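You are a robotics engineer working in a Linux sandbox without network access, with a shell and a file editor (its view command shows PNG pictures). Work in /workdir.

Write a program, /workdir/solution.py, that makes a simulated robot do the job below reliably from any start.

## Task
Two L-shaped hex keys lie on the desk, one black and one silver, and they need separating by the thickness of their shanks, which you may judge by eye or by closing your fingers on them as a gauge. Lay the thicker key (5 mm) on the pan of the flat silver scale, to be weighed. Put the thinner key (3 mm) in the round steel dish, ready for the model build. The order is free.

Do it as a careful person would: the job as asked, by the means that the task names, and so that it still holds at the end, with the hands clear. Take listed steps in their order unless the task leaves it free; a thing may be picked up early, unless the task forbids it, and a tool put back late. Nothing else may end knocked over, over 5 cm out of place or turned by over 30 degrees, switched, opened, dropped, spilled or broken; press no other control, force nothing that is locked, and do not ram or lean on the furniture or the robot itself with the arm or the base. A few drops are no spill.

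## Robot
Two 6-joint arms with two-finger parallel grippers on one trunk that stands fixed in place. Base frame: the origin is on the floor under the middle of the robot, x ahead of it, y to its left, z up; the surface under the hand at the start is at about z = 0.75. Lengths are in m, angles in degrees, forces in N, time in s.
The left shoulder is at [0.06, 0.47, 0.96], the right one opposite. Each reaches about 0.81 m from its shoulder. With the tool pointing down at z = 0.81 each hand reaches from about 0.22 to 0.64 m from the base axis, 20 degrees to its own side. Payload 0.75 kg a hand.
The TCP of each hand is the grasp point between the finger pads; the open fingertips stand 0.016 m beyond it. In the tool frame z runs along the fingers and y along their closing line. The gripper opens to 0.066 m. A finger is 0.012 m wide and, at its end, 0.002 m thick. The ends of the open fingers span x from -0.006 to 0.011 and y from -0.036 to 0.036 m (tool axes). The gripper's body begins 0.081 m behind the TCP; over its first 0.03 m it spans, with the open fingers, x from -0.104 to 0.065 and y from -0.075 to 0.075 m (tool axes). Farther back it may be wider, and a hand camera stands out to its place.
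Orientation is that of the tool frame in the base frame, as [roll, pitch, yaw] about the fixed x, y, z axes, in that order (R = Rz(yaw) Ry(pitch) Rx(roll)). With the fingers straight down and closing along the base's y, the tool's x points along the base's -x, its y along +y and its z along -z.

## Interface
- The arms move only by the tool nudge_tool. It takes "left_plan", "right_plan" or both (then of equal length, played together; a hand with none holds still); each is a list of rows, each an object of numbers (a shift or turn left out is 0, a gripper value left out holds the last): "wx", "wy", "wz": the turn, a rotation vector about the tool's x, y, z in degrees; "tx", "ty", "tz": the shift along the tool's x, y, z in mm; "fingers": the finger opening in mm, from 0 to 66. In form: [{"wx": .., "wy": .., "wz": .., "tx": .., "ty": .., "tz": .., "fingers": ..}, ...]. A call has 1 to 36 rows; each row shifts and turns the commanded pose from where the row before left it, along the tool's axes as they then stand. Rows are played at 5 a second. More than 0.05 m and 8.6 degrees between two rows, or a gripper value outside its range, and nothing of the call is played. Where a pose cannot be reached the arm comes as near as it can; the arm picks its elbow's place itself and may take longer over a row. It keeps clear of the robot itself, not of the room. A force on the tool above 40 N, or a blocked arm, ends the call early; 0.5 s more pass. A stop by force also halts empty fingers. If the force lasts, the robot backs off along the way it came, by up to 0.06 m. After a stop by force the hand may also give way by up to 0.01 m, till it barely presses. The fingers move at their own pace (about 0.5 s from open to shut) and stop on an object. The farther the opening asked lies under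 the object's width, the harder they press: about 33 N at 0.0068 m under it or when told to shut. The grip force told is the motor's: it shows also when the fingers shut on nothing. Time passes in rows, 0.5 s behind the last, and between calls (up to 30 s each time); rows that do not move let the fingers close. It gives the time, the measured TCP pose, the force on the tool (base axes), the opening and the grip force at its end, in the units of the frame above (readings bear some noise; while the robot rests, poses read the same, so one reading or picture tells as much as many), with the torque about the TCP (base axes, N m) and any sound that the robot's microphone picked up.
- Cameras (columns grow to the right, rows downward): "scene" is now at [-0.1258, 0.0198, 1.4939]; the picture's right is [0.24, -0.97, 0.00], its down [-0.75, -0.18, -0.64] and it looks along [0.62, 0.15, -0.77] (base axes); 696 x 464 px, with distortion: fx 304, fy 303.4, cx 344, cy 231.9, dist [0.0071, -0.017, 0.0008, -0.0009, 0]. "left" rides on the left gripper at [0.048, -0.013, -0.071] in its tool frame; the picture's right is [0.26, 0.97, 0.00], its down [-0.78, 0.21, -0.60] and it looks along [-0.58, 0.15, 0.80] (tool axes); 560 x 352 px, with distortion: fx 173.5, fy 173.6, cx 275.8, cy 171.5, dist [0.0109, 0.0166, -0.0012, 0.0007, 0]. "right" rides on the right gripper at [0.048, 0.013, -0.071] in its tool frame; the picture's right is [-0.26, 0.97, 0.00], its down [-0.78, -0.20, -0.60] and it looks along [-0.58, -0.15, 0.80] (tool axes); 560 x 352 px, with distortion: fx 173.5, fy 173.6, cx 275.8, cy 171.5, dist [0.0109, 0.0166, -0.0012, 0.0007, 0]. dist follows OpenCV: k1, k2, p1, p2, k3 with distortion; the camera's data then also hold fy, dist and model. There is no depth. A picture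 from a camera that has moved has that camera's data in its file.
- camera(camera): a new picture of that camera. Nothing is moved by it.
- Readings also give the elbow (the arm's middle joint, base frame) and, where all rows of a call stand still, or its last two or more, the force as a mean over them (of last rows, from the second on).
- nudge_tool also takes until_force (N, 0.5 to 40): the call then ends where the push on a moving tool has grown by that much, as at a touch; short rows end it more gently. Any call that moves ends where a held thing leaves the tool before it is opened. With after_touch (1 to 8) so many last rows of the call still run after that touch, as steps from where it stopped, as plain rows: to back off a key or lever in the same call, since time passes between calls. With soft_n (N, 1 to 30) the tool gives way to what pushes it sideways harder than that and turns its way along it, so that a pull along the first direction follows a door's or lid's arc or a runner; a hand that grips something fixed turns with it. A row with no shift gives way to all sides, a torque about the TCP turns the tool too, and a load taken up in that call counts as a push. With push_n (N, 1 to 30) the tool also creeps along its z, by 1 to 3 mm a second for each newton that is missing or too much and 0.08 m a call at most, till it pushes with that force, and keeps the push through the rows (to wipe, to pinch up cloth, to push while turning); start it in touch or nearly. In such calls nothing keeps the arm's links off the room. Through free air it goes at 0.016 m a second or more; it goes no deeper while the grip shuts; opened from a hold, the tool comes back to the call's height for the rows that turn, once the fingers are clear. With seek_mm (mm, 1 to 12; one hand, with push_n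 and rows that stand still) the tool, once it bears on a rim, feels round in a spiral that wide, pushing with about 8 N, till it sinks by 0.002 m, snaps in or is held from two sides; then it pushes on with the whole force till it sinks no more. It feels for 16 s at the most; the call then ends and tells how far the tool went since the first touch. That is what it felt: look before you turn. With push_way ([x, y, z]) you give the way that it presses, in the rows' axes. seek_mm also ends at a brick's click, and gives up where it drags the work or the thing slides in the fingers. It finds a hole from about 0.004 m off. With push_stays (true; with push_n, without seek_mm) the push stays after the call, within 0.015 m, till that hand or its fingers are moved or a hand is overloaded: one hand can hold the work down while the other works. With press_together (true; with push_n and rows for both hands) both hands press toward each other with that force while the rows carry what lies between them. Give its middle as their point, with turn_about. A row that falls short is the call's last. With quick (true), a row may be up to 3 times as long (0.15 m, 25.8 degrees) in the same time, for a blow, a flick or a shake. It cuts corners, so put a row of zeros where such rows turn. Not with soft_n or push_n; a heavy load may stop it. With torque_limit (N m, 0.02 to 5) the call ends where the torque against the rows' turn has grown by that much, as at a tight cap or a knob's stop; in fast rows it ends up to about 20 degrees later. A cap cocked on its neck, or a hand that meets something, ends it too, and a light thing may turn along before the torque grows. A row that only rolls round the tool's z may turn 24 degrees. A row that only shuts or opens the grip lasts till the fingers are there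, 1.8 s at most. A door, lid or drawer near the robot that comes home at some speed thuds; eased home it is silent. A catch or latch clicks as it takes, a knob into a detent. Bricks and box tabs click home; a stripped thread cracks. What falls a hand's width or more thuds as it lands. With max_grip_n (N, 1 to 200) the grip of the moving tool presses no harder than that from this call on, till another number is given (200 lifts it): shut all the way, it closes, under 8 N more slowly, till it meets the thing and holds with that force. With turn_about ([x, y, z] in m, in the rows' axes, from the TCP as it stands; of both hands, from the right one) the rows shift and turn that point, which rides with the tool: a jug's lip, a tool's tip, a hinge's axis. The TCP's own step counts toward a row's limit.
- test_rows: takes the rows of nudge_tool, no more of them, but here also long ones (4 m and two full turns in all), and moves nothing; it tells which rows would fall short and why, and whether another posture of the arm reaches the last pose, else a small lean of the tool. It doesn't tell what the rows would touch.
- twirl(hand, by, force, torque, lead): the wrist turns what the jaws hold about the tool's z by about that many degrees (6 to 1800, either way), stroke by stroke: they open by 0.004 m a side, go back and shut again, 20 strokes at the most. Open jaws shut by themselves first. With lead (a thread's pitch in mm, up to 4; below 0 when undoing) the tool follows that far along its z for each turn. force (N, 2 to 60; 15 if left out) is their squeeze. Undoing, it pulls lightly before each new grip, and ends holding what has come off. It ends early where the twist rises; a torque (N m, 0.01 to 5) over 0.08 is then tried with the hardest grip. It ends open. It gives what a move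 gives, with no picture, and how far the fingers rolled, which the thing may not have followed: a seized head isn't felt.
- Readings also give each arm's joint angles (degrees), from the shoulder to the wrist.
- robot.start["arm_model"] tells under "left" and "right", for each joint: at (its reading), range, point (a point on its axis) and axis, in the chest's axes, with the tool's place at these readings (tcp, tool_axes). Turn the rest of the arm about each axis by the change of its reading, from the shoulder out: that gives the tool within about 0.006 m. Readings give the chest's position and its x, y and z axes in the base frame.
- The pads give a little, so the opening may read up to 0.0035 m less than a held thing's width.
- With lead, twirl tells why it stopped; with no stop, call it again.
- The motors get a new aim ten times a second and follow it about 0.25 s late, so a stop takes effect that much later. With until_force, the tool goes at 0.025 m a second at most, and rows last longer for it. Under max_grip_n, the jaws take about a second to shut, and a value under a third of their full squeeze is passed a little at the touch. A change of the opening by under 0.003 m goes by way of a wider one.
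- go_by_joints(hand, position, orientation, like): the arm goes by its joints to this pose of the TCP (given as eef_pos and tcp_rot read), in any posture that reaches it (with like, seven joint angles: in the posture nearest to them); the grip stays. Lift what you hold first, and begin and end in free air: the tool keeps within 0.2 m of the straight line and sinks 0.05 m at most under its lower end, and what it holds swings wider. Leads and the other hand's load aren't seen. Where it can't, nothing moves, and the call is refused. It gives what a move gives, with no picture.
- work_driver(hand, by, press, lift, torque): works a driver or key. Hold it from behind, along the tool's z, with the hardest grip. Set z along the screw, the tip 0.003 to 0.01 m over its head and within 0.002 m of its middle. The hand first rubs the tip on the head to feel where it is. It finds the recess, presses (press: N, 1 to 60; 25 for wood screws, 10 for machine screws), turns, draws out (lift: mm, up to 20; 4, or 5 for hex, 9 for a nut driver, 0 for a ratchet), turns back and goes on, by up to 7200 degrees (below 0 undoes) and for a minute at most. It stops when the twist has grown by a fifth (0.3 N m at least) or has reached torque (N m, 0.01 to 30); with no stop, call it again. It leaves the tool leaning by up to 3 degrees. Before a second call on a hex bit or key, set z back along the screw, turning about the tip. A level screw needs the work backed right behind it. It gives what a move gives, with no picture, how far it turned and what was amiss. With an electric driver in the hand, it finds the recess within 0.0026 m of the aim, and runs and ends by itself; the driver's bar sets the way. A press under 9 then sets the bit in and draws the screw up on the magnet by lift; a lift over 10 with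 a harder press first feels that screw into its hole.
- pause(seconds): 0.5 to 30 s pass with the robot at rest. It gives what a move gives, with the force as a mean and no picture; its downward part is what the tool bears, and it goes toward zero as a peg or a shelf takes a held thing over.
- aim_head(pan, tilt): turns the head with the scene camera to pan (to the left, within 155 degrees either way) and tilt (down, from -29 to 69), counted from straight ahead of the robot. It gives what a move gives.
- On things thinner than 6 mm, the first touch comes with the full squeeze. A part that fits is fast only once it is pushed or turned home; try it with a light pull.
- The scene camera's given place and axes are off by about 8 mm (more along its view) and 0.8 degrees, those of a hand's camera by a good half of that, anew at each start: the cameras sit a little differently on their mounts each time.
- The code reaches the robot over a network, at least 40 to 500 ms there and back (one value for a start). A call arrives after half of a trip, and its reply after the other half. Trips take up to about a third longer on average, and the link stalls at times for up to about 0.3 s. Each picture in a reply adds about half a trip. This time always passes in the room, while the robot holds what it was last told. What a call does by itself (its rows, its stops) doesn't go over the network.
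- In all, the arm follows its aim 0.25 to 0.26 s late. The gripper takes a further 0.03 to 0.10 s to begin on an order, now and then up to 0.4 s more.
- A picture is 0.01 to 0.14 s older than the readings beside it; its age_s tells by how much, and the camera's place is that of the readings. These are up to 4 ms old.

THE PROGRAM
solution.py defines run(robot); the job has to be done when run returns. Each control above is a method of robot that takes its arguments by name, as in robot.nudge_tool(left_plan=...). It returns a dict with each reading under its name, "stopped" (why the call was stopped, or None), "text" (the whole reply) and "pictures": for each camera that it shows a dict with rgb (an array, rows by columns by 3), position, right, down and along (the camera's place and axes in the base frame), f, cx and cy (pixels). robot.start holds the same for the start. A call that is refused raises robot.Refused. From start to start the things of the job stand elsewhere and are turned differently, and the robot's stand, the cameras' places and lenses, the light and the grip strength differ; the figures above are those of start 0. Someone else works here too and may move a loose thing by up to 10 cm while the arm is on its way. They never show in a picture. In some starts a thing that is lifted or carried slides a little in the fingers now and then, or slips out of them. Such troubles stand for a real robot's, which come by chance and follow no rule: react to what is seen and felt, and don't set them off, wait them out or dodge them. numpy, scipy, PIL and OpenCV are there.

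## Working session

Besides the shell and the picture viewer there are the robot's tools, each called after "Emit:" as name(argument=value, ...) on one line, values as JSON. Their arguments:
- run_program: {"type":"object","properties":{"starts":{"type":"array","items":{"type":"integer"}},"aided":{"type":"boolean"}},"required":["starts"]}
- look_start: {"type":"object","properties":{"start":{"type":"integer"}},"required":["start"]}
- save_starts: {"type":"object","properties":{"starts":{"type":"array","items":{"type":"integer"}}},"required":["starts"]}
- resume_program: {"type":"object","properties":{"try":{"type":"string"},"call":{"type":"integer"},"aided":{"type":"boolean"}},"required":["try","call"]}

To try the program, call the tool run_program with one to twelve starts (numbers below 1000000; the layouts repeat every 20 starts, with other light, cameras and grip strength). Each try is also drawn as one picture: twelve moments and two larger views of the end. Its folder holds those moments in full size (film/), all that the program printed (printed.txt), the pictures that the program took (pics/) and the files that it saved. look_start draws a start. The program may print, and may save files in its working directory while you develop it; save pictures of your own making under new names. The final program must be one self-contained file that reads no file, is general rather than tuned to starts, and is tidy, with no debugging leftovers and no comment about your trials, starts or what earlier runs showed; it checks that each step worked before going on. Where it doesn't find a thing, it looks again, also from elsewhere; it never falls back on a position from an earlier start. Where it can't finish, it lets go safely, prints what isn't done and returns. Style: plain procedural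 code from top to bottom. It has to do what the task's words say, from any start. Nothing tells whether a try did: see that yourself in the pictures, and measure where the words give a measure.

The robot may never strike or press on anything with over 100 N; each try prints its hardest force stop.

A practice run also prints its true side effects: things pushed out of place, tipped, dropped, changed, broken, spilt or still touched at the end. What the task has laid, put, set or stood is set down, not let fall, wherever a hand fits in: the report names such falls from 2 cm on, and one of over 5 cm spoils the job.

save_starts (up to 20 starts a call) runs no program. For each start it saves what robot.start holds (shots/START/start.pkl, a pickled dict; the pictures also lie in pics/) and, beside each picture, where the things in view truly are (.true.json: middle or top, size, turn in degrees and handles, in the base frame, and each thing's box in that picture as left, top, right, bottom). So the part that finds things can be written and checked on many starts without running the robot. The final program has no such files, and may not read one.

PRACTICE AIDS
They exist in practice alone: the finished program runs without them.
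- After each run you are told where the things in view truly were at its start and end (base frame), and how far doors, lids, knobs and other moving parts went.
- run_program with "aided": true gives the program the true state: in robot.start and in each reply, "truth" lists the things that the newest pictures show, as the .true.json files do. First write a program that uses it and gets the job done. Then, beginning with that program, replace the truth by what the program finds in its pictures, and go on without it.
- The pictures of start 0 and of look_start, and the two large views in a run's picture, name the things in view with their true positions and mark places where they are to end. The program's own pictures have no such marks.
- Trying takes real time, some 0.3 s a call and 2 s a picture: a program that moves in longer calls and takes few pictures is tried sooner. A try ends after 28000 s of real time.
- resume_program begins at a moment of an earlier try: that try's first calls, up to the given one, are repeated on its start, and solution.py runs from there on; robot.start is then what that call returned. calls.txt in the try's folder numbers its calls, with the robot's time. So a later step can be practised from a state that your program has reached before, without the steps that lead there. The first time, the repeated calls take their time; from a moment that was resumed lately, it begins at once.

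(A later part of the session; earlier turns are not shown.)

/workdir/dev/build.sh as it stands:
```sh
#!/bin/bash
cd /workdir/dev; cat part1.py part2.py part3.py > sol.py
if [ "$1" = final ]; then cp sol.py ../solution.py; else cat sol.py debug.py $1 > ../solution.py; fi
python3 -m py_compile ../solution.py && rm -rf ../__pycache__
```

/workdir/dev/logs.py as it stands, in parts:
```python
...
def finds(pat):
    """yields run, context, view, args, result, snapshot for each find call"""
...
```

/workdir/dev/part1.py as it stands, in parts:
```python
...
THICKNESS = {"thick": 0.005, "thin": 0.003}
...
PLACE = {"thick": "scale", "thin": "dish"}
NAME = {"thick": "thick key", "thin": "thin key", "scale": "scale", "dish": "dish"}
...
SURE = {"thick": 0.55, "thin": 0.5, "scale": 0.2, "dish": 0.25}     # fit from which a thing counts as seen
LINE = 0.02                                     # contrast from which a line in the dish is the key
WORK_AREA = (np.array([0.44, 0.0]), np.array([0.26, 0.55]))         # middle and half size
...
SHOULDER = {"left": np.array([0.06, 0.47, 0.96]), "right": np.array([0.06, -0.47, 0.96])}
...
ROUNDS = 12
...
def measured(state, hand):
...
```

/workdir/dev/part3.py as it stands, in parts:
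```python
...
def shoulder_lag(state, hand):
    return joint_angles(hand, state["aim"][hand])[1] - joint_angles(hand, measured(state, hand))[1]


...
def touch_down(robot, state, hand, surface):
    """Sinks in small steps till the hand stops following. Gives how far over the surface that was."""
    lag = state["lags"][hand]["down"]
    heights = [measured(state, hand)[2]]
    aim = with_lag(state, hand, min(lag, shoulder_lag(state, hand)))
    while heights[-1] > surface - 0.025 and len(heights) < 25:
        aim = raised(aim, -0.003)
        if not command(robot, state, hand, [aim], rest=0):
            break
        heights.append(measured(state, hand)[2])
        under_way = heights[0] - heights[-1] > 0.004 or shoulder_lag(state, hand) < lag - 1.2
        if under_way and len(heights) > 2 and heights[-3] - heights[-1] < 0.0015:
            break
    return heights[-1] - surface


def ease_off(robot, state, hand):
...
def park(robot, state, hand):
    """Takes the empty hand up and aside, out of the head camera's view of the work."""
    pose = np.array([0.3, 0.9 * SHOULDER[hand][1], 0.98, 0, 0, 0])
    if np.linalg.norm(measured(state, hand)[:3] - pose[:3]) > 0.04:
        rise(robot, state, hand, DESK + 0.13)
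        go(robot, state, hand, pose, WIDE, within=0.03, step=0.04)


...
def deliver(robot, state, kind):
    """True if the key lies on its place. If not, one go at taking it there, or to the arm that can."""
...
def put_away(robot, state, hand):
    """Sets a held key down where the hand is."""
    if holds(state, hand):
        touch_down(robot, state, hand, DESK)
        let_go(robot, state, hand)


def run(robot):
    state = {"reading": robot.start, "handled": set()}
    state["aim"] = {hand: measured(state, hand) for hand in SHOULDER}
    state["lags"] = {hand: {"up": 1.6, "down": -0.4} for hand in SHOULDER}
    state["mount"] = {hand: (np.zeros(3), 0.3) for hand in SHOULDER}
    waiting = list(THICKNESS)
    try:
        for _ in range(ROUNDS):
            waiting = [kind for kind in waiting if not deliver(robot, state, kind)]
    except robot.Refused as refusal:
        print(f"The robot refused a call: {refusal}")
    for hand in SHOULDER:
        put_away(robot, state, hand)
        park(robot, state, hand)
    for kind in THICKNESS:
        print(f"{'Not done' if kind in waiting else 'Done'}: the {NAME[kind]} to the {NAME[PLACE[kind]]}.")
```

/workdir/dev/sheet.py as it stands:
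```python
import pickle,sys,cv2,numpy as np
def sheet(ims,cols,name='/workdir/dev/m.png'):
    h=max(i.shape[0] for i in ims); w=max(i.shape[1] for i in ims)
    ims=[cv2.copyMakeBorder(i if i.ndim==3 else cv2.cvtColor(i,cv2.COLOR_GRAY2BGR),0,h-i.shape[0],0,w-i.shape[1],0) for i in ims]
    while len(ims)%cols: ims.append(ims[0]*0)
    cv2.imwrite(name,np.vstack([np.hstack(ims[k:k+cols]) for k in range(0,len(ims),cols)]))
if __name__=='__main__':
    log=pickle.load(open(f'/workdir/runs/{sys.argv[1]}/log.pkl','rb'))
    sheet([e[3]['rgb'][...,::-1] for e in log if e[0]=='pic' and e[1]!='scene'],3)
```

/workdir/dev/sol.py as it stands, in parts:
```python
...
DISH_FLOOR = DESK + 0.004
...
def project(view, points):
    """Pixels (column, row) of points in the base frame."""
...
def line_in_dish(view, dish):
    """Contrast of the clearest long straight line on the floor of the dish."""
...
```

```bash
cd /workdir/dev; python3 show.py 009_start30 1
```

```text
  pic0 deliver head | scale 0.42 (462,-223) -45
  pic0 deliver head | thick 0.85 (307,-20) -91 ; thin 0.70 (243,-282) 130
  pic1 deliver right [304.4 -35.2 865.1  60.9] | thick 0.82 (295,-26) -97 ; thick 0.35 (377,-143) -140
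  pic2 line_up right [298.1 -36.6 796.6  83. ] | thin 0.68 (278,-64) -90 ; thick 0.33 (243,-38) -141
deliver thick False t=14.8
  pic3 deliver head | dish 0.36 (254,-428) 144
  pic4 deliver right [ 246.4 -431.   898.1   11.9] | dish 0.47 (250,-414) 86
  pic4 deliver right [ 246.4 -431.   898.1   11.9] | thick 0.81 (288,-70) -81 ; thin 0.69 (243,-282) 129
  pic5 deliver right [ 234.9 -294.7  871.6   45.7] | thin 0.75 (232,-283) 121 ; thin 0.44 (356,-268) -55
  pic6 line_up right [ 234.  -278.   802.9  121.2] | thin 0.75 (245,-281) 121 ; thin 0.24 (253,-240) -138
  pic7 line_up right [ 243.4 -276.3  767.6  120.8] | thin 0.72 (246,-288) 121
  touch 3.6: 756.8/2 753.9/2 753.5/5 753.6/8 F [-5.0, -7.3, 29.6] pose [ 246.3 -274.3  753.6  121.1   -7.5    5.8]
 pick_up right True t=51.2 w=1.8
  carry z 38 43 43 43 True w=1.8
  pic8 lay right [ 245.8 -416.1  793.4  136.3] | dish 0.47 (257,-429) -157
  carry z 43 43 True w=1.8
  pic9 lay right [ 250.5 -427.2  792.6  112.2] | dish 0.52 (261,-428) -72
   touch_down 74.5 right [ 254.6 -427.3  755.9  111.8   -6.6    6.6] miss  w 1.8 F4 lags [ 0.9 -0.7] stopped in row 1 (right hand): the force on the tool passed its limit 
  touch 1.4: 757.5/3 755.7/4 755.4/7 755.9/0 F [-0.2, 1.0, 3.9] pose [ 254.6 -427.3  755.9  111.8   -6.6    6.6]
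deliver thin False t=79.3
  pic10 deliver head | scale 0.43 (462,-223) -45
  pic10 deliver head | thick 0.81 (288,-70) -80 ; thin 0.41 (324,-108) -168
  pic11 deliver right [279.4 -84.5 862.6  60.1] | thick 0.87 (276,-77) -89 ; thin 0.34 (306,-123) 173
  pic12 line_up right [277.6 -87.4 793.6  91.2] | thick 0.89 (285,-81) -89 ; thick 0.46 (392,-158) -142
  pic13 line_up right [285.6 -87.6 769.1  91. ] | thick 0.88 (288,-81) -89 ; thin 0.37 (397,-150) -143
  touch 2.6: 756.7/-1 754.0/-1 752.7/1 752.6/4 F [0.2, -0.8, 16.4] pose [286.3 -88.8 752.6  91.1   0.3  -0.2]
 pick_up right True t=112.7 w=4.6
  carry z 21 41 41 42 40 39 True w=4.6
  pic14 lay head | scale 0.34 (464,-225) -45
  touch 0.8: 771.3/-0 769.2/0 768.9/3 768.8/6 F [-1.1, -0.6, 10.6] pose [ 464.9 -249.5  768.8   68.5    0.8   -0.2]
deliver thick False t=143.1
  pic15 deliver head | dish 0.38 (260,-425) 34
  pic16 deliver right [ 252.4 -427.6  896.6   12.7] | dish 0.51 (255,-412) 140
  line 0.0424
deliver thin True t=152.5
  pic17 deliver head | scale 0.41 (462,-223) -45
  pic17 lies_on head | thick 0.72 (465,-237) -103 ; thick 0.40 (495,-293) 158
deliver thick True t=156.4
```

```bash
cd /workdir/dev; cat t_dish.py; cat logs.py; cat sheet.py; python3 t_dish.py '009_*'
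```

```text
import sys
from sol import *
from logs import finds
def line_in_dish(view, dish):
    light = top_view(view, dish["at"], (0.05, 0.05), 0.001, DISH_FLOOR + 0.002)[0]
    detail = cv2.GaussianBlur(light, (0, 0), 0.7) - cv2.GaussianBlur(light, (0, 0), 2.0)
    along, across = np.meshgrid(np.arange(-20, 21), np.arange(-24, 24.1, 0.5))
    best = 0
    for angle, shift in itertools.product(range(0, 180, 2), (-9, 0, 9)):
        lines = sample(detail, 50 + (along + shift)[..., None] * unit(angle) + across[..., None] * unit(angle + 90))
        low, high = np.percentile(lines, (30, 70), axis=1)
        best = max(best, low.max(), -high.min())
    return best
seen=set(); res={0:[],1:[]}
for run,n,ctx,view,args,out,snap in finds(sys.argv[1]):
    if args[0]==('dish',) and not view['far'] and ctx!='lay' and out and (run!='007_start30' or run not in seen):
        seen.add(run); k=[o for o in snap['truth'] or [] if o['name'].startswith('3 mm')]; d=[o for o in snap['truth'] or [] if o['name'].startswith('steel parts')]
        inside=int(bool(k and d and distance(k[0]['centre'],d[0]['centre'])<.04))
        print(run,n,inside,f'{line_in_dish(view,out[0]):.4f}')
import pickle,glob,numpy as np,cv2
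def finds(pat):
    """yields run, context, view, args, result, snapshot for each find call"""
    for d in sorted(glob.glob(f'/workdir/runs/{pat}')):
        try: log=pickle.load(open(d+'/log.pkl','rb'))
        except FileNotFoundError: continue
        stack=[]; n=-1
        for e in log:
            if e[0]=='in': stack.append(e[1]); continue
            stack.pop()
            if e[1] in('head_picture','hand_picture'): view=e[3]; snap=e[4]; n+=1
            if e[1]=='find': yield d.split('/')[-1],n,stack[-1] if stack else '',view,e[2],e[3],snap
import pickle,sys,cv2,numpy as np
def sheet(ims,cols,name='/workdir/dev/m.png'):
    h=max(i.shape[0] for i in ims); w=max(i.shape[1] for i in ims)
    ims=[cv2.copyMakeBorder(i if i.ndim==3 else cv2.cvtColor(i,cv2.COLOR_GRAY2BGR),0,h-i.shape[0],0,w-i.shape[1],0) for i in ims]
    while len(ims)%cols: ims.append(ims[0]*0)
    cv2.imwrite(name,np.vstack([np.hstack(ims[k:k+cols]) for k in range(0,len(ims),cols)]))
if __name__=='__main__':
    log=pickle.load(open(f'/workdir/runs/{sys.argv[1]}/log.pkl','rb'))
    sheet([e[3]['rgb'][...,::-1] for e in log if e[0]=='pic' and e[1]!='scene'],3)
009_start21 4 0 0.0063
009_start21 15 1 0.0587
009_start24 5 0 0.0069
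009_start24 15 1 0.0204
009_start25 4 0 0.0081
009_start25 15 1 0.0372
009_start30 4 0 0.0086
009_start30 16 1 0.0424
```

```bash
cd /workdir/dev; cat > t_dishpic.py <<'EOF'
import sys
from sol import *
from logs import finds
from sheet import sheet
ims=[]
for run,n,ctx,view,args,out,snap in finds(sys.argv[1]):
    if args[0]==('dish',) and not view['far'] and ctx!='lay' and out:
        d=out[0]
        xs=np.arange(-0.06,0.06,0.0005)
        x,y=np.meshgrid(d['at'][0]+xs,d['at'][1]+xs)
        px=project(view,np.stack([x,y,np.full_like(x,DISH_FLOOR+0.002)],-1))
        im=cv2.remap(np.ascontiguousarray(view['rgb'][...,::-1]),px,None,cv2.INTER_CUBIC)
        cv2.putText(im,f"{run[-7:]} {n} {line_in_dish(view,d):.3f}",(2,14),0,0.45,(0,0,255),1)
        ims.append(im)
sheet(ims,6)
EOF
python3 t_dishpic.py '00[6-9]_*'
```

```text
(no output)
```

View /workdir/dev/m.png

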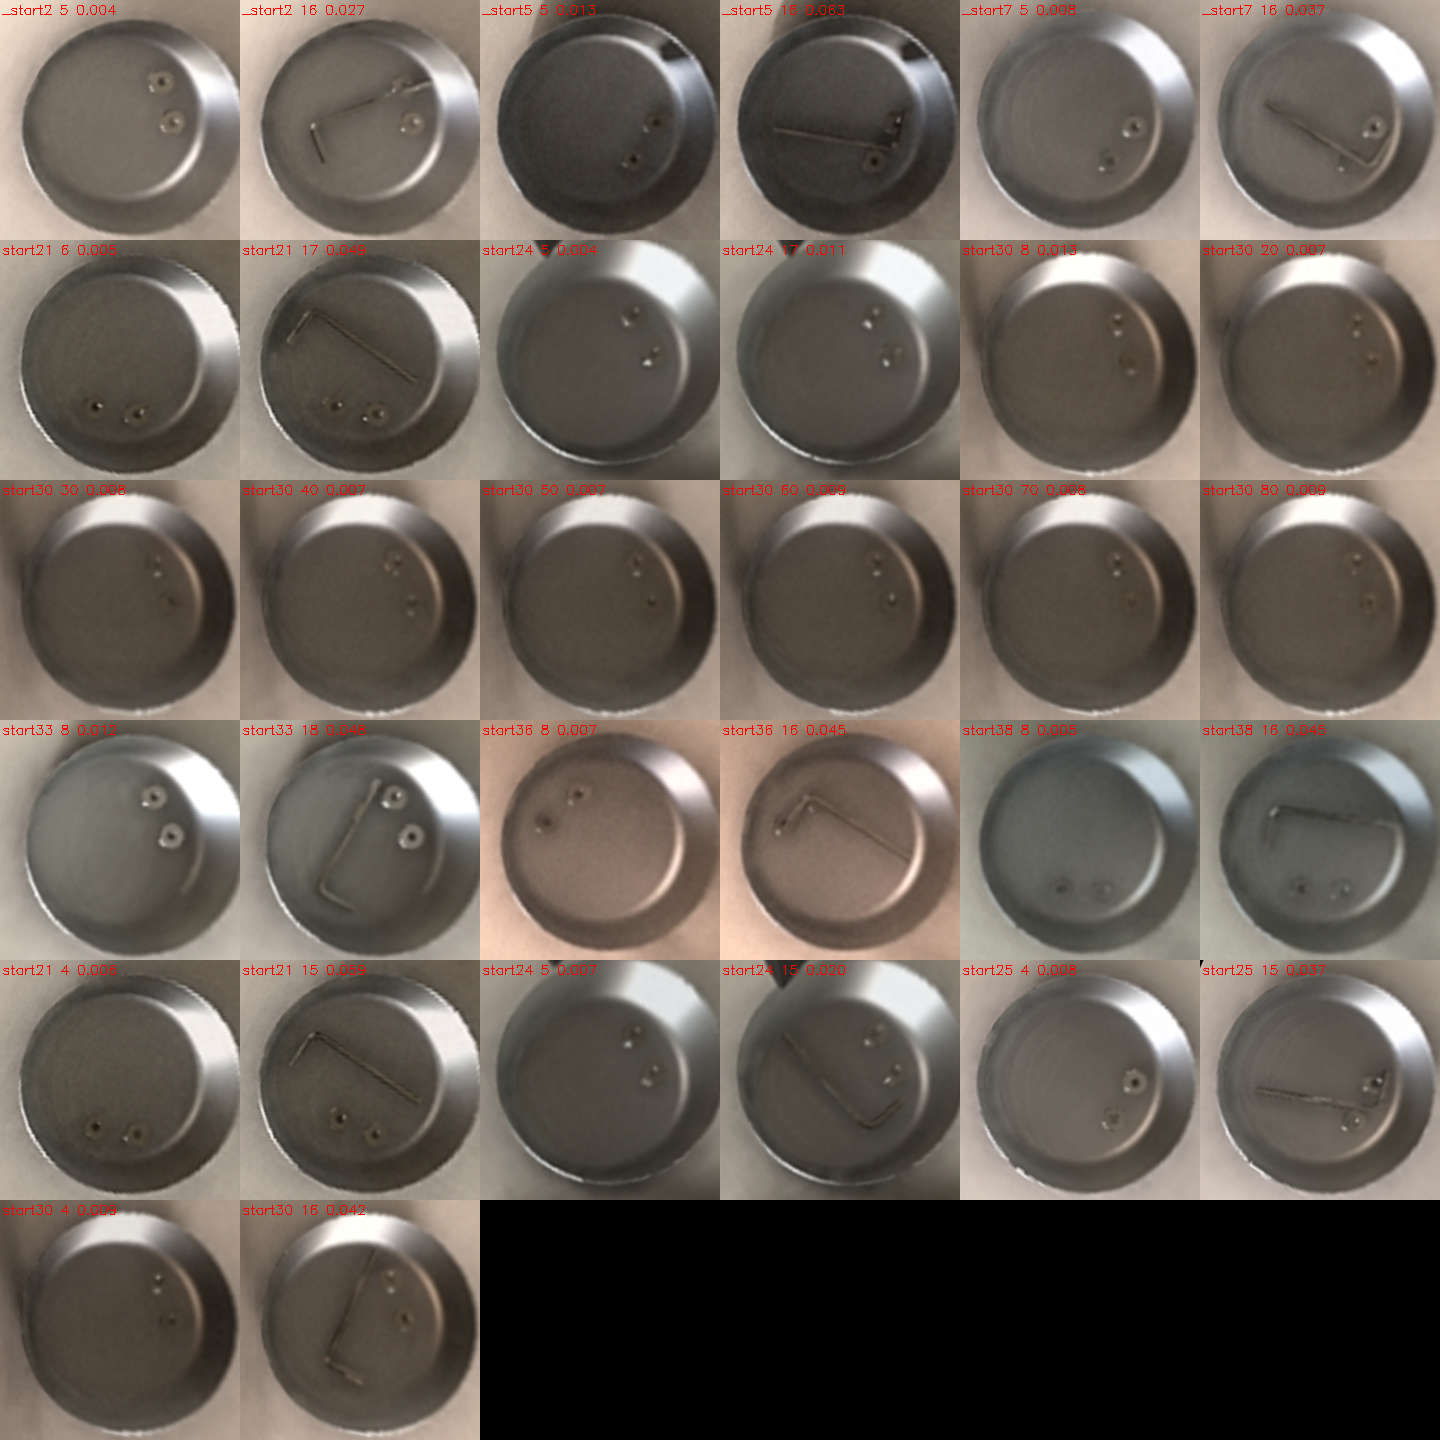

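```bash
cd /workdir/dev; cat > t_touch.py <<'EOF'
import pickle,glob,sys,numpy as np
for d in sorted(glob.glob('/workdir/runs/'+sys.argv[1])):
    log=pickle.load(open(d+'/log.pkl','rb')); stack=[]
    for e in log:
        if e[0]=='in':
            stack.append(e[1])
            if e[1]=='touch_down': z=[]
            continue
        stack.pop(); _,name,args,out,s=e
        if name=='command' and 'touch_down' in stack:
            h=args[0]; z.append(f"{s['meas'][h][2]*1000-750:.1f}/{s['reading'][h+'_wrist_force'][2]:.0f}"+('!' if s['stopped'] else ''))
        if name=='touch_down': print(d[-7:],stack[-1][:4],args[0][0],' '.join(z[-8:]))
EOF
python3 t_touch.py '00[79]_*'
```

```text
start21 pick r 16.0/5 13.2/5 10.9/5 7.8/6 4.7/5 1.2/5 0.2/10 0.2/13
start21 set_ r 17.8/5 15.4/5 11.3/5 7.7/5 5.1/5 3.3/7 3.1/11 3.2/13
start21 pick l 14.6/5 11.4/5 8.8/6 5.0/5 2.8/4 0.6/8 0.6/14 0.6/18
start21 pick l 13.8/6 10.4/6 7.5/6 4.2/5 1.3/5 0.5/13 0.5/16
start21 pick l 14.4/5 10.8/6 7.8/5 4.6/6 1.4/6 0.6/13 0.6/17
start21 set_ l 31.3/5 27.2/4 24.7/5 22.1/4 19.3/4 19.0/7 18.6/10
start24 pick r 14.9/4 13.0/5 9.0/5 7.2/5 2.8/4 1.3/6 1.3/9 1.2/14
start24 set_ r 13.9/5 11.3/5 8.2/4 6.0/7 5.7/9 5.6/10
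start24 pick l 14.9/8 12.1/7 9.2/8 5.8/8 1.9/8 -0.1/12 -0.3/28 -0.1/8!
start24 set_ l 33.5/5 31.3/5 27.9/5 25.6/5 21.1/4 19.1/7 18.3/8 17.9/10
start30 pick r 15.9/3 13.2/5 10.1/4 7.3/5 3.9/5 3.0/11 2.9/13
start30 set_ r 32.8/4 30.7/4 26.9/4 24.5/5 21.8/4 19.9/7 18.8/9 18.7/14
start33 pick l 14.2/6 10.4/5 8.2/6 4.5/5 1.9/5 -0.7/6 -0.9/11 -1.0/18
start33 set_ l 29.2/5 28.0/5 24.4/6 21.7/5 20.5/6 18.0/6 17.8/9 17.7/11
start33 pick r 12.8/6 10.5/5 7.2/5 3.4/5 0.2/6 0.1/11 0.1/16
start33 set_ r 19.7/5 15.2/4 13.4/5 8.5/4 5.5/5 5.4/6 5.5/7
start36 pick l 16.5/5 13.2/7 10.1/6 6.8/6 4.7/6 1.4/6 -0.1/13 -0.1/19
start36 set_ l 32.6/6 28.9/5 25.4/5 22.9/6 20.6/5 18.2/6 18.2/7 18.2/9
start36 pick r 13.5/4 9.8/5 6.5/5 3.5/5 0.8/6 -0.9/11 -0.9/13 -1.0/16
start36 set_ r 16.8/5 15.0/5 11.5/5 7.9/5 6.3/5 4.1/6 4.0/9 3.3/11
start38 pick l 13.5/5 10.6/7 7.7/6 4.2/6 1.3/6 0.2/12 0.2/19
start38 set_ l 29.0/6 25.2/5 22.5/4 20.0/5 19.4/6 19.3/9
start38 pick r 14.5/4 11.1/4 8.9/4 6.1/5 2.8/5 0.3/5 -0.1/10 -0.2/13
start38 set_ r 17.4/3 14.5/4 11.2/5 9.2/5 7.3/6 3.9/6 4.0/10 3.9/12
start21 pick r 15.0/5 12.1/5 8.9/7 6.1/6 2.6/5 0.0/9 0.0/12 0.0/17
start21 set_ r 20.1/5 17.7/6 13.1/5 10.7/4 8.6/6 3.9/5 3.3/8 3.2/11
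start21 pick l 13.4/6 10.2/4 7.1/6 4.7/5 0.9/6 0.5/12 0.5/18
start21 set_ l 32.2/4 29.3/3 27.7/5 24.4/5 20.9/5 19.5/6 18.7/9 18.4/10
start24 pick l 13.3/5 9.8/6 6.9/6 3.9/6 0.3/9 0.2/16 0.0/25
start24 pick l 14.5/5 11.3/5 8.5/4 5.6/5 3.0/9 3.0/11 2.9/15
start24 set_ l 19.8/5 15.6/5 11.9/6 10.0/6 9.6/8 8.6/9
start24 pick l 33.4/5 30.3/6 27.4/5 24.0/5 21.3/6 18.1/7 17.7/12 17.7/16
start24 pick l 31.2/6 28.0/7 25.1/6 21.7/6 18.5/6 17.6/11 17.5/15
start24 set_ l 33.5/3 30.0/3 28.4/4 25.1/4 22.7/4 19.0/4 17.7/7 17.7/9
start25 pick r 14.6/5 13.0/6 8.9/5 7.4/5 3.3/6 -0.2/6 -0.3/14 -0.4/18
start25 set_ r 13.6/4 11.5/5 8.1/5 7.8/4 5.1/5 3.1/8 2.9/11 2.8/14
start25 pick l 11.6/5 8.2/5 5.8/5 2.9/5 0.8/8 0.7/11 0.5/15
start25 set_ l 32.9/4 29.9/5 28.0/5 27.1/5 25.6/8 25.7/10
start30 pick r 15.6/6 11.9/5 8.4/5 6.8/7 3.9/6 3.5/21 3.6/30
start30 set_ r 19.9/6 16.6/6 13.7/6 10.6/6 7.5/6 5.7/18 5.4/37 5.9/4!
start30 pick r 15.7/5 13.3/5 10.7/5 6.7/5 4.0/4 2.7/11 2.6/16
start30 set_ r 32.0/4 29.7/4 27.9/3 24.8/5 21.3/4 19.2/5 18.9/8 18.8/11
```

```bash
cd /workdir/dev; cp part3.py part3_v3.py; python3 - <<'EOF'
import re
s=open('part3.py').read()
old=s[s.index("        heights.append(measured(state, hand)[2])\n"):s.index("    return heights[-1] - surface")]
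new='''        heights.append(measured(state, hand)[2])
        under_way = heights[0] - heights[-1] > 0.004 or shoulder_lag(state, hand) < lag - 1.2
        stalled = under_way and len(heights) > 2 and heights[-3] - heights[-1] < 0.0015
        pressing = state["reading"][hand + "_wrist_force"][2] > 16 and heights[-2] - heights[-1] < 0.002
        if stalled or pressing:
            break
'''
s=s.replace(old,new)
old=s[s.index("    waiting = list(THICKNESS)\n"):]
new='''    done, in_a_row = dict.fromkeys(THICKNESS, False), 0
    try:
        for kind in ROUNDS * list(THICKNESS):
            done[kind] = deliver(robot, state, kind)
            in_a_row = in_a_row + 1 if done[kind] else 0
            if in_a_row == len(done):
                break
    except robot.Refused as refusal:
        print(f"The robot refused a call: {refusal}")
    for hand in SHOULDER:
        put_away(robot, state, hand)
        park(robot, state, hand)
    for kind in THICKNESS:
        print(f"{'Done' if done[kind] else 'Not done'}: the {NAME[kind]} to the {NAME[PLACE[kind]]}.")
'''
s=s.replace(old,new)
open('part3.py','w').write(s)
s=open('part1.py').read()
s=s.replace("LINE = 0.02                                     #","LINE = 0.016                                    #")
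open('part1.py','w').write(s)
EOF
./build.sh
```

```text
(no output)
```

Emit:
run_program(starts=[40,43,46,47,48,49,51,52], aided=true)

```text
start 40: the program ran to its end; ended at 124 s after 93 calls; force stops 0; side effects: none; picture: runs/010_start40/film.png
truly, at the start (base frame, m): 5 mm black hex key middle [0.356, 0.022, 0.752], turned -27.0 degrees; parts scale pan top [0.608, 0.12, 0.768], turned -90.0 degrees; 3 mm silver hex key middle [0.486, -0.107, 0.751], turned -175.0 degrees; steel parts dish middle [0.584, -0.245, 0.76], turned -78.0 degrees; parts scale tare button middle [0.504, 0.065, 0.769], slid to -0.0 (shut 0.0, open 0.002); hub carrier middle [0.618, -0.414, 0.766], turned -70.0 degrees; drive shaft middle [0.678, -0.34, 0.753], turned -94.0 degrees; hub carrier middle [0.617, -0.461, 0.766], turned -120.0 degrees; parts scale middle [0.59, 0.12, 0.759], turned -90.0 degrees; drive shaft middle [0.7, -0.34, 0.753], turned -84.0 degrees; model shock absorber middle [0.617, -0.515, 0.757], turned -90.0 degrees; tester switch middle [0.69, -0.49, 0.78], slid to 0.0 (shut 0.0, open 0.01); model shock absorber middle [0.617, -0.55, 0.757], turned -90.0 degrees
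truly, at the end (base frame, m): 5 mm black hex key middle [0.63, 0.125, 0.77], turned -124.0 degrees; parts scale pan top [0.608, 0.12, 0.768], turned -90.0 degrees; 3 mm silver hex key middle [0.585, -0.245, 0.755], turned -154.0 degrees; steel parts dish middle [0.584, -0.244, 0.76], turned -78.0 degrees; hub carrier middle [0.618, -0.414, 0.766], turned -70.0 degrees; hub carrier middle [0.617, -0.461, 0.766], turned -120.0 degrees; model shock absorber middle [0.617, -0.515, 0.757], turned -90.0 degrees; model shock absorber middle [0.617, -0.55, 0.757], turned -90.0 degrees; small screwdriver middle [0.685, 0.364, 0.758], turned 7.0 degrees; instruction sheet middle [0.435, 0.75, 0.75], its own corners [[0.323, 0.813, 0.75], [0.338, 0.665, 0.75], [0.547, 0.687, 0.75], [0.532, 0.835, 0.75]], 100% lying open
truly, parts that move: parts scale tare button slides from 0 (shut) to 2 (open) mm: -0 at the start, -0 to -0 on the way, -0 at the end; tester switch slides from 0 (shut) to 10 (open) mm: 0 at the start, 0 to 0 on the way, 0 at the end; right suspension arm turns from 0 (shut) to 22 (open) degrees: -0 at the start, -0 to -0 on the way, -0 at the end; crown gear turns from 0 (shut) to 360 (open) degrees: -0 at the start, -0 to -0 on the way, -0 at the end; left suspension arm turns from 0 (shut) to 22 (open) degrees: -0 at the start, -0 to -0 on the way, -0 at the end; tester knob turns from 0 (shut) to 135 (open) degrees: 45 at the start, 45 to 45 on the way, 45 at the end; shock absorber rod slides from 0 (shut) to 11 (open) mm: -0 at the start, -0 to -0 on the way, -0 at the end
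The fingers gauge 4.8 mm: this is the thick key.
The fingers gauge 2.1 mm: this is the thin key.
Done: the thick key to the scale.
Done: the thin key to the dish.

start 43: the program ran to its end; ended at 118 s after 96 calls; force stops 0; side effects: none; picture: runs/010_start43/film.png
truly, at the start (base frame, m): 5 mm black hex key middle [0.37, -0.019, 0.752], turned 147.0 degrees; parts scale pan top [0.558, 0.12, 0.768], turned -90.0 degrees; 3 mm silver hex key middle [0.384, -0.189, 0.751], turned -161.0 degrees; steel parts dish middle [0.537, -0.137, 0.76], turned -121.0 degrees; parts scale tare button middle [0.454, 0.065, 0.769], slid to -0.0 (shut 0.0, open 0.002); parts scale middle [0.54, 0.12, 0.759], turned -90.0 degrees; hub carrier middle [0.568, -0.414, 0.766], turned -70.0 degrees; drive shaft middle [0.628, -0.34, 0.753], turned -94.0 degrees; drive shaft middle [0.65, -0.34, 0.753], turned -84.0 degrees; hub carrier middle [0.567, -0.462, 0.766], turned -120.0 degrees
truly, at the end (base frame, m): 5 mm black hex key middle [0.565, 0.115, 0.77], turned -158.0 degrees; parts scale pan top [0.558, 0.12, 0.768], turned -90.0 degrees; 3 mm silver hex key middle [0.537, -0.132, 0.755], turned -89.0 degrees; steel parts dish middle [0.535, -0.136, 0.76], turned -122.0 degrees; hub carrier middle [0.568, -0.414, 0.766], turned -70.0 degrees; hub carrier middle [0.567, -0.462, 0.766], turned -120.0 degrees; model shock absorber middle [0.567, -0.515, 0.757], turned -90.0 degrees; model shock absorber middle [0.566, -0.55, 0.757], turned -90.0 degrees; small screwdriver middle [0.636, 0.364, 0.758], turned 7.0 degrees; drive shaft middle [0.628, -0.34, 0.753], turned -94.0 degrees; instruction sheet middle [0.385, 0.75, 0.75], its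 own corners [[0.273, 0.813, 0.75], [0.288, 0.665, 0.75], [0.497, 0.687, 0.75], [0.482, 0.834, 0.75]], 100% lying open; tester knob middle [0.67, -0.495, 0.782], turned to 45.0 degrees (shut 0.0, open 135.0); drive shaft middle [0.65, -0.34, 0.753], turned -84.0 degrees; art brush middle [0.65, 0.508, 0.755], turned -1.0 degrees
truly, parts that move: parts scale tare button slides from 0 (shut) to 2 (open) mm: -0 at the start, -0 to -0 on the way, -0 at the end; tester knob turns from 0 (shut) to 135 (open) degrees: 45 at the start, 45 to 45 on the way, 45 at the end; right suspension arm turns from 0 (shut) to 22 (open) degrees: -0 at the start, -0 to -0 on the way, -0 at the end; crown gear turns from 0 (shut) to 360 (open) degrees: -0 at the start, -0 to -0 on the way, -0 at the end
The fingers gauge 4.9 mm: this is the thick key.
The fingers gauge 2.1 mm: this is the thin key.
Done: the thick key to the scale.
Done: the thin key to the dish.

start 46: the program ran to its end; ended at 115 s after 95 calls; force stops 0; side effects: none; picture: runs/010_start46/film.png
truly, at the start (base frame, m): 5 mm black hex key middle [0.33, -0.026, 0.752], turned -99.0 degrees; parts scale pan top [0.508, 0.07, 0.768], turned -90.0 degrees; 3 mm silver hex key middle [0.376, -0.181, 0.751], turned 71.0 degrees; steel parts dish middle [0.504, -0.169, 0.76], turned -109.0 degrees; parts scale tare button middle [0.404, 0.015, 0.769], slid to -0.0 (shut 0.0, open 0.002); parts scale middle [0.49, 0.07, 0.759], turned -90.0 degrees; drive shaft middle [0.578, -0.39, 0.753], turned -94.0 degrees; hub carrier middle [0.518, -0.464, 0.766], turned -70.0 degrees; drive shaft middle [0.6, -0.39, 0.753], turned -84.0 degrees; gearbox cover middle [0.688, -0.182, 0.761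], turned 176.0 degrees; hub carrier middle [0.517, -0.512, 0.766], turned -120.0 degrees; model rear wing middle [0.69, -0.4, 0.781], turned -6.0 degrees
truly, at the end (base frame, m): 5 mm black hex key middle [0.508, 0.065, 0.77], turned -124.0 degrees; parts scale pan top [0.507, 0.07, 0.768], turned -90.0 degrees; 3 mm silver hex key middle [0.507, -0.167, 0.756], turned 51.0 degrees; steel parts dish middle [0.503, -0.168, 0.76], turned -109.0 degrees; hub carrier middle [0.518, -0.464, 0.766], turned -70.0 degrees; hub carrier middle [0.517, -0.512, 0.766], turned -120.0 degrees; model shock absorber middle [0.516, -0.565, 0.757], turned -90.0 degrees; small screwdriver middle [0.585, 0.314, 0.758], turned 7.0 degrees; drive shaft middle [0.578, -0.39, 0.753], turned -94.0 degrees; model shock absorber middle [0.516, -0.6, 0.757], turned -90.0 degrees; instruction sheet middle [0.335, 0.7, 0.75], its own corners [[0.223, 0.763, 0.75], [0.238, 0.615, 0.75], [0.447, 0.637, 0.75], [0.432, 0.784, 0.75]], 100% lying open; drive shaft middle [0.6, -0.39, 0.753], turned -84.0 degrees; art brush middle [0.6, 0.458, 0.755], turned -1.0 degrees; tester knob middle [0.62, -0.545, 0.782], turned to 45.0 degrees (shut 0.0, open 135.0); art brush middle [0.615, 0.43, 0.755], turned 2.0 degrees; servo tester middle [0.631, -0.545, 0.763], turned -90.0 degrees
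truly, parts that move: parts scale tare button slides from 0 (shut) to 2 (open) mm: -0 at the start, -0 to -0 on the way, -0 at the end; tester knob turns from 0 (shut) to 135 (open) degrees: 45 at the start, 45 to 45 on the way, 45 at the end; right suspension arm turns from 0 (shut) to 22 (open) degrees: -0 at the start, -0 to -0 on the way, -0 at the end; crown gear turns from 0 (shut) to 360 (open) degrees: -0 at the start, -0 to -0 on the way, -0 at the end
The fingers gauge 4.6 mm: this is the thick key.
The fingers gauge 2.1 mm: this is the thin key.
Done: the thick key to the scale.
Done: the thin key to the dish.

start 47: the program ran to its end; ended at 150 s after 93 calls; force stops 0; side effects: none; picture: runs/010_start47/film.png
truly, at the start (base frame, m): 5 mm black hex key middle [0.369, -0.01, 0.752], turned 150.0 degrees; parts scale pan top [0.608, 0.07, 0.768], turned -90.0 degrees; 3 mm silver hex key middle [0.391, -0.172, 0.751], turned -141.0 degrees; steel parts dish middle [0.54, -0.259, 0.76], turned -137.0 degrees; parts scale tare button middle [0.504, 0.015, 0.769], slid to -0.0 (shut 0.0, open 0.002); parts scale middle [0.59, 0.07, 0.759], turned -90.0 degrees
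truly, at the end (base frame, m): 5 mm black hex key middle [0.607, 0.078, 0.77], turned -133.0 degrees; parts scale pan top [0.608, 0.07, 0.768], turned -90.0 degrees; 3 mm silver hex key middle [0.542, -0.262, 0.756], turned -149.0 degrees; steel parts dish middle [0.543, -0.26, 0.76], turned -137.0 degrees; hub carrier middle [0.618, -0.464, 0.766], turned -70.0 degrees; instruction sheet middle [0.435, 0.7, 0.75], its own corners [[0.323, 0.763, 0.75], [0.338, 0.615, 0.75], [0.547, 0.637, 0.75], [0.532, 0.784, 0.75]], 100% lying open; hub carrier middle [0.617, -0.512, 0.766], turned -120.0 degrees; model shock absorber middle [0.616, -0.565, 0.757], turned -90.0 degrees; model shock absorber middle [0.616, -0.6, 0.757], turned -90.0 degrees; small screwdriver middle [0.685, 0.314, 0.758], turned 7.0 degrees
truly, parts that move: parts scale tare button slides from 0 (shut) to 2 (open) mm: -0 at the start, -0 to -0 on the way, -0 at the end; right suspension arm turns from 0 (shut) to 22 (open) degrees: -0 at the start, -0 to -0 on the way, -0 at the end; crown gear turns from 0 (shut) to 360 (open) degrees: -0 at the start, -0 to -0 on the way, -0 at the end; left suspension arm turns from 0 (shut) to 22 (open) degrees: -0 at the start, -0 to -0 on the way, -0 at the end; tester knob turns from 0 (shut) to 135 (open) degrees: 45 at the start, 45 to 45 on the way, 45 at the end; tester switch slides from 0 (shut) to 10 (open) mm: 0 at the start, 0 to 0 on the way, 0 at the end; shock absorber rod slides from 0 (shut) to 11 (open) mm: -0 at the start, -0 to -0 on the way, -0 at the end
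The fingers gauge 4.8 mm: this is the thick key.
The fingers gauge 2.0 mm: this is the thin key.
Done: the thick key to the scale.
Done: the thin key to the dish.

start 48: the program ran to its end; ended at 206 s after 130 calls; force stops 0; side effects: none; picture: runs/010_start48/film.png
truly, at the start (base frame, m): 5 mm black hex key middle [0.3, 0.048, 0.752], turned 56.0 degrees; parts scale pan top [0.558, 0.07, 0.768], turned -90.0 degrees; 3 mm silver hex key middle [0.433, -0.26, 0.751], turned -34.0 degrees; steel parts dish middle [0.427, -0.096, 0.76], turned -109.0 degrees; parts scale tare button middle [0.454, 0.015, 0.769], slid to -0.0 (shut 0.0, open 0.002); parts scale middle [0.54, 0.07, 0.759], turned -90.0 degrees; steel washer middle [0.433, -0.071, 0.755], turned -69.0 degrees; steel washer middle [0.451, -0.081, 0.755], turned -109.0 degrees; small screwdriver middle [0.635, 0.314, 0.758], turned 7.0 degrees; hub carrier middle [0.568, -0.464, 0.766], turned -70.0 degrees; drive shaft middle [0.628, -0.39, 0.753], turned -94.0 degrees; drive shaft middle [0.65, -0.39, 0.753], turned -84.0 degrees; hub carrier middle [0.567, -0.512, 0.766], turned -120.0 degrees
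truly, at the end (base frame, m): 5 mm black hex key middle [0.557, 0.061, 0.77], turned -158.0 degrees; parts scale pan top [0.558, 0.07, 0.768], turned -90.0 degrees; 3 mm silver hex key middle [0.429, -0.093, 0.755], turned -4.0 degrees; steel parts dish middle [0.428, -0.095, 0.76], turned -109.0 degrees; hub carrier middle [0.568, -0.464, 0.766], turned -70.0 degrees; hub carrier middle [0.567, -0.512, 0.766], turned -120.0 degrees; instruction sheet middle [0.385, 0.7, 0.75], its own corners [[0.273, 0.763, 0.75], [0.288, 0.615, 0.75], [0.497, 0.637, 0.75], [0.482, 0.784, 0.75]], 100% lying open; model shock absorber middle [0.566, -0.565, 0.757], turned -90.0 degrees; model shock absorber middle [0.566, -0.6, 0.757], turned -90.0 degrees; small screwdriver middle [0.635, 0.314, 0.758], turned 7.0 degrees; drive shaft middle [0.628, -0.39, 0.753], turned -94.0 degrees; drive shaft middle [0.65, -0.39, 0.753], turned -84.0 degrees; art brush middle [0.65, 0.458, 0.755], turned -1.0 degrees; tester knob middle [0.67, -0.545, 0.782], turned to 45.0 degrees (shut 0.0, open 135.0); steel washer middle [0.452, -0.081, 0.755], turned -109.0 degrees; steel washer middle [0.434, -0.07, 0.755], turned -69.0 degrees
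truly, parts that move: parts scale tare button slides from 0 (shut) to 2 (open) mm: -0 at the start, -0 to -0 on the way, -0 at the end; tester knob turns from 0 (shut) to 135 (open) degrees: 45 at the start, 45 to 45 on the way, 45 at the end; shock absorber rod slides from 0 (shut) to 11 (open) mm: -0 at the start, -0 to -0 on the way, -0 at the end; tester switch slides from 0 (shut) to 10 (open) mm: 0 at the start, 0 to 0 on the way, 0 at the end; right suspension arm turns from 0 (shut) to 22 (open) degrees: -0 at the start, -0 to -0 on the way, -0 at the end; crown gear turns from 0 (shut) to 360 (open) degrees: -0 at the start, -0 to -0 on the way, -0 at the end
The fingers could not be lined up with the thick key; looking again.
The fingers gauge 2.1 mm: this is the thin key.
The fingers gauge 4.8 mm: this is the thick key.
The key slipped from the fingers.
The fingers gauge 4.8 mm: this is the thick key.
Done: the thick key to the scale.
Done: the thin key to the dish.

start 49: the program ran to its end; ended at 114 s after 91 calls; force stops 0; side effects: none; picture: runs/010_start49/film.png
truly, at the start (base frame, m): 5 mm black hex key middle [0.316, 0.273, 0.752], turned -46.0 degrees; parts scale pan top [0.508, 0.17, 0.768], turned -90.0 degrees; 3 mm silver hex key middle [0.419, 0.004, 0.751], turned 13.0 degrees; steel parts dish middle [0.482, -0.082, 0.76], turned -67.0 degrees; parts scale tare button middle [0.404, 0.115, 0.769], slid to -0.0 (shut 0.0, open 0.002); parts scale middle [0.49, 0.17, 0.759], turned -90.0 degrees; small screwdriver middle [0.585, 0.414, 0.758], turned 7.0 degrees
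truly, at the end (base frame, m): 5 mm black hex key middle [0.516, 0.169, 0.77], turned -49.0 degrees; parts scale pan top [0.508, 0.17, 0.768], turned -90.0 degrees; 3 mm silver hex key middle [0.485, -0.083, 0.755], turned 20.0 degrees; steel parts dish middle [0.484, -0.085, 0.76], turned -68.0 degrees; hub carrier middle [0.517, -0.411, 0.766], turned -120.0 degrees; hub carrier middle [0.518, -0.364, 0.766], turned -70.0 degrees; model shock absorber middle [0.517, -0.465, 0.757], turned -90.0 degrees; model shock absorber middle [0.517, -0.5, 0.757], turned -90.0 degrees; small screwdriver middle [0.585, 0.414, 0.758], turned 7.0 degrees; tester knob middle [0.62, -0.445, 0.782], turned to 45.0 degrees (shut 0.0, open 135.0); drive shaft middle [0.578, -0.29, 0.753], turned -94.0 degrees; parts scale middle [0.49, 0.17, 0.759], turned -90.0 degrees; parts scale tare button middle [0.404, 0.115, 0.769], slid to -0.0 (shut 0.0, open 0.002); servo tester middle [0.631, -0.445, 0.763], turned -90.0 degrees; drive shaft middle [0.6, -0.29, 0.753], turned -84.0 degrees; narrow model wheel middle [0.525, -0.685, 0.771], turned -40.0 degrees
truly, parts that move: parts scale tare button slides from 0 (shut) to 2 (open) mm: -0 at the start, -0 to -0 on the way, -0 at the end; shock absorber rod slides from 0 (shut) to 11 (open) mm: -0 at the start, -0 to -0 on the way, -0 at the end; tester switch slides from 0 (shut) to 10 (open) mm: 0 at the start, 0 to 0 on the way, 0 at the end; tester knob turns from 0 (shut) to 135 (open) degrees: 45 at the start, 45 to 45 on the way, 45 at the end; right suspension arm turns from 0 (shut) to 22 (open) degrees: -0 at the start, -0 to -0 on the way, -0 at the end; crown gear turns from 0 (shut) to 360 (open) degrees: -0 at the start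, -0 to -0 on the way, -0 at the end; pinion shaft turns from 0 (shut) to 360 (open) degrees: -0 at the start, -0 to -0 on the way, -0 at the end
The fingers gauge 4.8 mm: this is the thick key.
The fingers gauge 1.9 mm: this is the thin key.
Done: the thick key to the scale.
Done: the thin key to the dish.

start 51: the program ran to its end; ended at 608 s after 401 calls; force stops 0; side effects: hex key doesn't lie flat; picture: runs/010_start51/film.png
truly, at the start (base frame, m): 5 mm black hex key middle [0.305, 0.142, 0.752], turned -44.0 degrees; parts scale pan top [0.558, 0.12, 0.768], turned -90.0 degrees; 3 mm silver hex key middle [0.415, -0.187, 0.751], turned 141.0 degrees; steel parts dish middle [0.545, -0.18, 0.76], turned 49.0 degrees; steel washer middle [0.517, -0.185, 0.755], turned 49.0 degrees; steel washer middle [0.53, -0.202, 0.755], turned 89.0 degrees; hub carrier middle [0.568, -0.414, 0.766], turned -70.0 degrees; drive shaft middle [0.628, -0.34, 0.753], turned -94.0 degrees; drive shaft middle [0.65, -0.34, 0.753], turned -84.0 degrees; hub carrier middle [0.567, -0.462, 0.766], turned -120.0 degrees; parts scale tare button middle [0.454, 0.065, 0.769], slid to -0.0 (shut 0.0, open 0.002); model shock absorber middle [0.567, -0.515, 0.757], turned -90.0 degrees; model rear wing middle [0.74, -0.35, 0.781], turned -6.0 degrees; gearbox cover middle [0.738, -0.132, 0.761], turned 176.0 degrees; shock absorber rod middle [0.592, -0.515, 0.757], slid to -0.0 (shut 0.0, open 0.011); tester knob middle [0.67, -0.495, 0.782], turned to 45.0 degrees (shut 0.0, open 135.0)
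truly, at the end (base frame, m): 5 mm black hex key middle [0.417, 0.134, 0.767], turned -78.0 degrees; parts scale pan top [0.558, 0.12, 0.768], turned -90.0 degrees; 3 mm silver hex key middle [0.552, -0.18, 0.756], turned -156.0 degrees; steel parts dish middle [0.545, -0.18, 0.76], turned 49.0 degrees; hub carrier middle [0.568, -0.414, 0.766], turned -70.0 degrees; hub carrier middle [0.567, -0.462, 0.766], turned -120.0 degrees; model shock absorber middle [0.567, -0.515, 0.757], turned -90.0 degrees; model shock absorber middle [0.566, -0.55, 0.757], turned -90.0 degrees; small screwdriver middle [0.636, 0.364, 0.758], turned 7.0 degrees; drive shaft middle [0.628, -0.34, 0.753], turned -94.0 degrees; instruction sheet middle [0.385, 0.75, 0.75], its own corners [[0.273, 0.813, 0.75], [0.288, 0.665, 0.75], [0.497, 0.687, 0.75], [0.482, 0.834, 0.75]], 100% lying open; drive shaft middle [0.65, -0.34, 0.753], turned -84.0 degrees; art brush middle [0.65, 0.508, 0.755], turned -1.0 degrees; tester knob middle [0.689, -0.514, 0.782], turned to 45.0 degrees (shut 0.0, open 135.0); art brush middle [0.665, 0.48, 0.755], turned 2.0 degrees
truly, parts that move: parts scale tare button slides from 0 (shut) to 2 (open) mm: -0 at the start, -0 to -0 on the way, -0 at the end; shock absorber rod slides from 0 (shut) to 11 (open) mm: -0 at the start, -0 to -0 on the way, -0 at the end; tester knob turns from 0 (shut) to 135 (open) degrees: 45 at the start, 45 to 45 on the way, 45 at the end; tester switch slides from 0 (shut) to 10 (open) mm: 0 at the start, 0 to 0 on the way, 0 at the end; right suspension arm turns from 0 (shut) to 22 (open) degrees: -0 at the start, -0 to -0 on the way, -0 at the end
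The fingers gauge 4.7 mm: this is the thick key.
The key slipped from the fingers.
The fingers gauge 2.0 mm: this is the thin key.
The thick key is not to be seen.
The fingers could not be lined up with the thick key; looking again.
The thick key is not to be seen.
The fingers could not be lined up with the thick key; looking again.
The fingers could not be lined up with the thick key; looking again.
The fingers could not be lined up with the thick key; looking again.
The fingers could not be lined up with the thick key; looking again.
The thick key is not to be seen.
The fingers could not be lined up with the thick key; looking again.
The thick key is not to be seen.
The fingers could not be lined up with the thick key; looking again.
Not done: the thick key to the scale.
Done: the thin key to the dish.

start 52: the program ran to its end; ended at 115 s after 93 calls; force stops 0; side effects: none; picture: runs/010_start52/film.png
truly, at the start (base frame, m): 5 mm black hex key middle [0.351, 0.061, 0.752], turned -172.0 degrees; parts scale pan top [0.558, 0.12, 0.768], turned -90.0 degrees; 3 mm silver hex key middle [0.417, -0.22, 0.751], turned -114.0 degrees; steel parts dish middle [0.523, -0.139, 0.76], turned 117.0 degrees; parts scale tare button middle [0.454, 0.065, 0.769], slid to -0.0 (shut 0.0, open 0.002); parts scale middle [0.54, 0.12, 0.759], turned -90.0 degrees
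truly, at the end (base frame, m): 5 mm black hex key middle [0.555, 0.117, 0.77], turned -152.0 degrees; parts scale pan top [0.558, 0.12, 0.768], turned -90.0 degrees; 3 mm silver hex key middle [0.525, -0.14, 0.755], turned -116.0 degrees; steel parts dish middle [0.525, -0.139, 0.76], turned 117.0 degrees; hub carrier middle [0.568, -0.414, 0.766], turned -70.0 degrees; hub carrier middle [0.567, -0.462, 0.766], turned -120.0 degrees; model shock absorber middle [0.567, -0.515, 0.757], turned -90.0 degrees; model shock absorber middle [0.566, -0.55, 0.757], turned -90.0 degrees; small screwdriver middle [0.636, 0.364, 0.758], turned 7.0 degrees; shock absorber rod middle [0.592, -0.515, 0.757], slid to -0.0 (shut 0.0, open 0.011); drive shaft middle [0.628, -0.34, 0.753], turned -94.0 degrees; instruction sheet middle [0.385, 0.75, 0.75], its own corners [[0.273, 0.813, 0.75], [0.288, 0.665, 0.75], [0.497, 0.687, 0.75], [0.482, 0.834, 0.75]], 100% lying open; drive shaft middle [0.65, -0.34, 0.753], turned -84.0 degrees; tester knob middle [0.67, -0.495, 0.782], turned to 45.0 degrees (shut 0.0, open 135.0); art brush middle [0.65, 0.508, 0.755], turned -1.0 degrees
truly, parts that move: parts scale tare button slides from 0 (shut) to 2 (open) mm: -0 at the start, -0 to -0 on the way, -0 at the end; shock absorber rod slides from 0 (shut) to 11 (open) mm: -0 at the start, -0 to -0 on the way, -0 at the end; tester switch slides from 0 (shut) to 10 (open) mm: 0 at the start, 0 to 0 on the way, 0 at the end; tester knob turns from 0 (shut) to 135 (open) degrees: 45 at the start, 45 to 45 on the way, 45 at the end; right suspension arm turns from 0 (shut) to 22 (open) degrees: -0 at the start, -0 to -0 on the way, -0 at the end; crown gear turns from 0 (shut) to 360 (open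) degrees: -0 at the start, -0 to -0 on the way, -0 at the end
The fingers gauge 4.8 mm: this is the thick key.
The fingers gauge 2.0 mm: this is the thin key.
Done: the thick key to the scale.
Done: the thin key to the dish.
```

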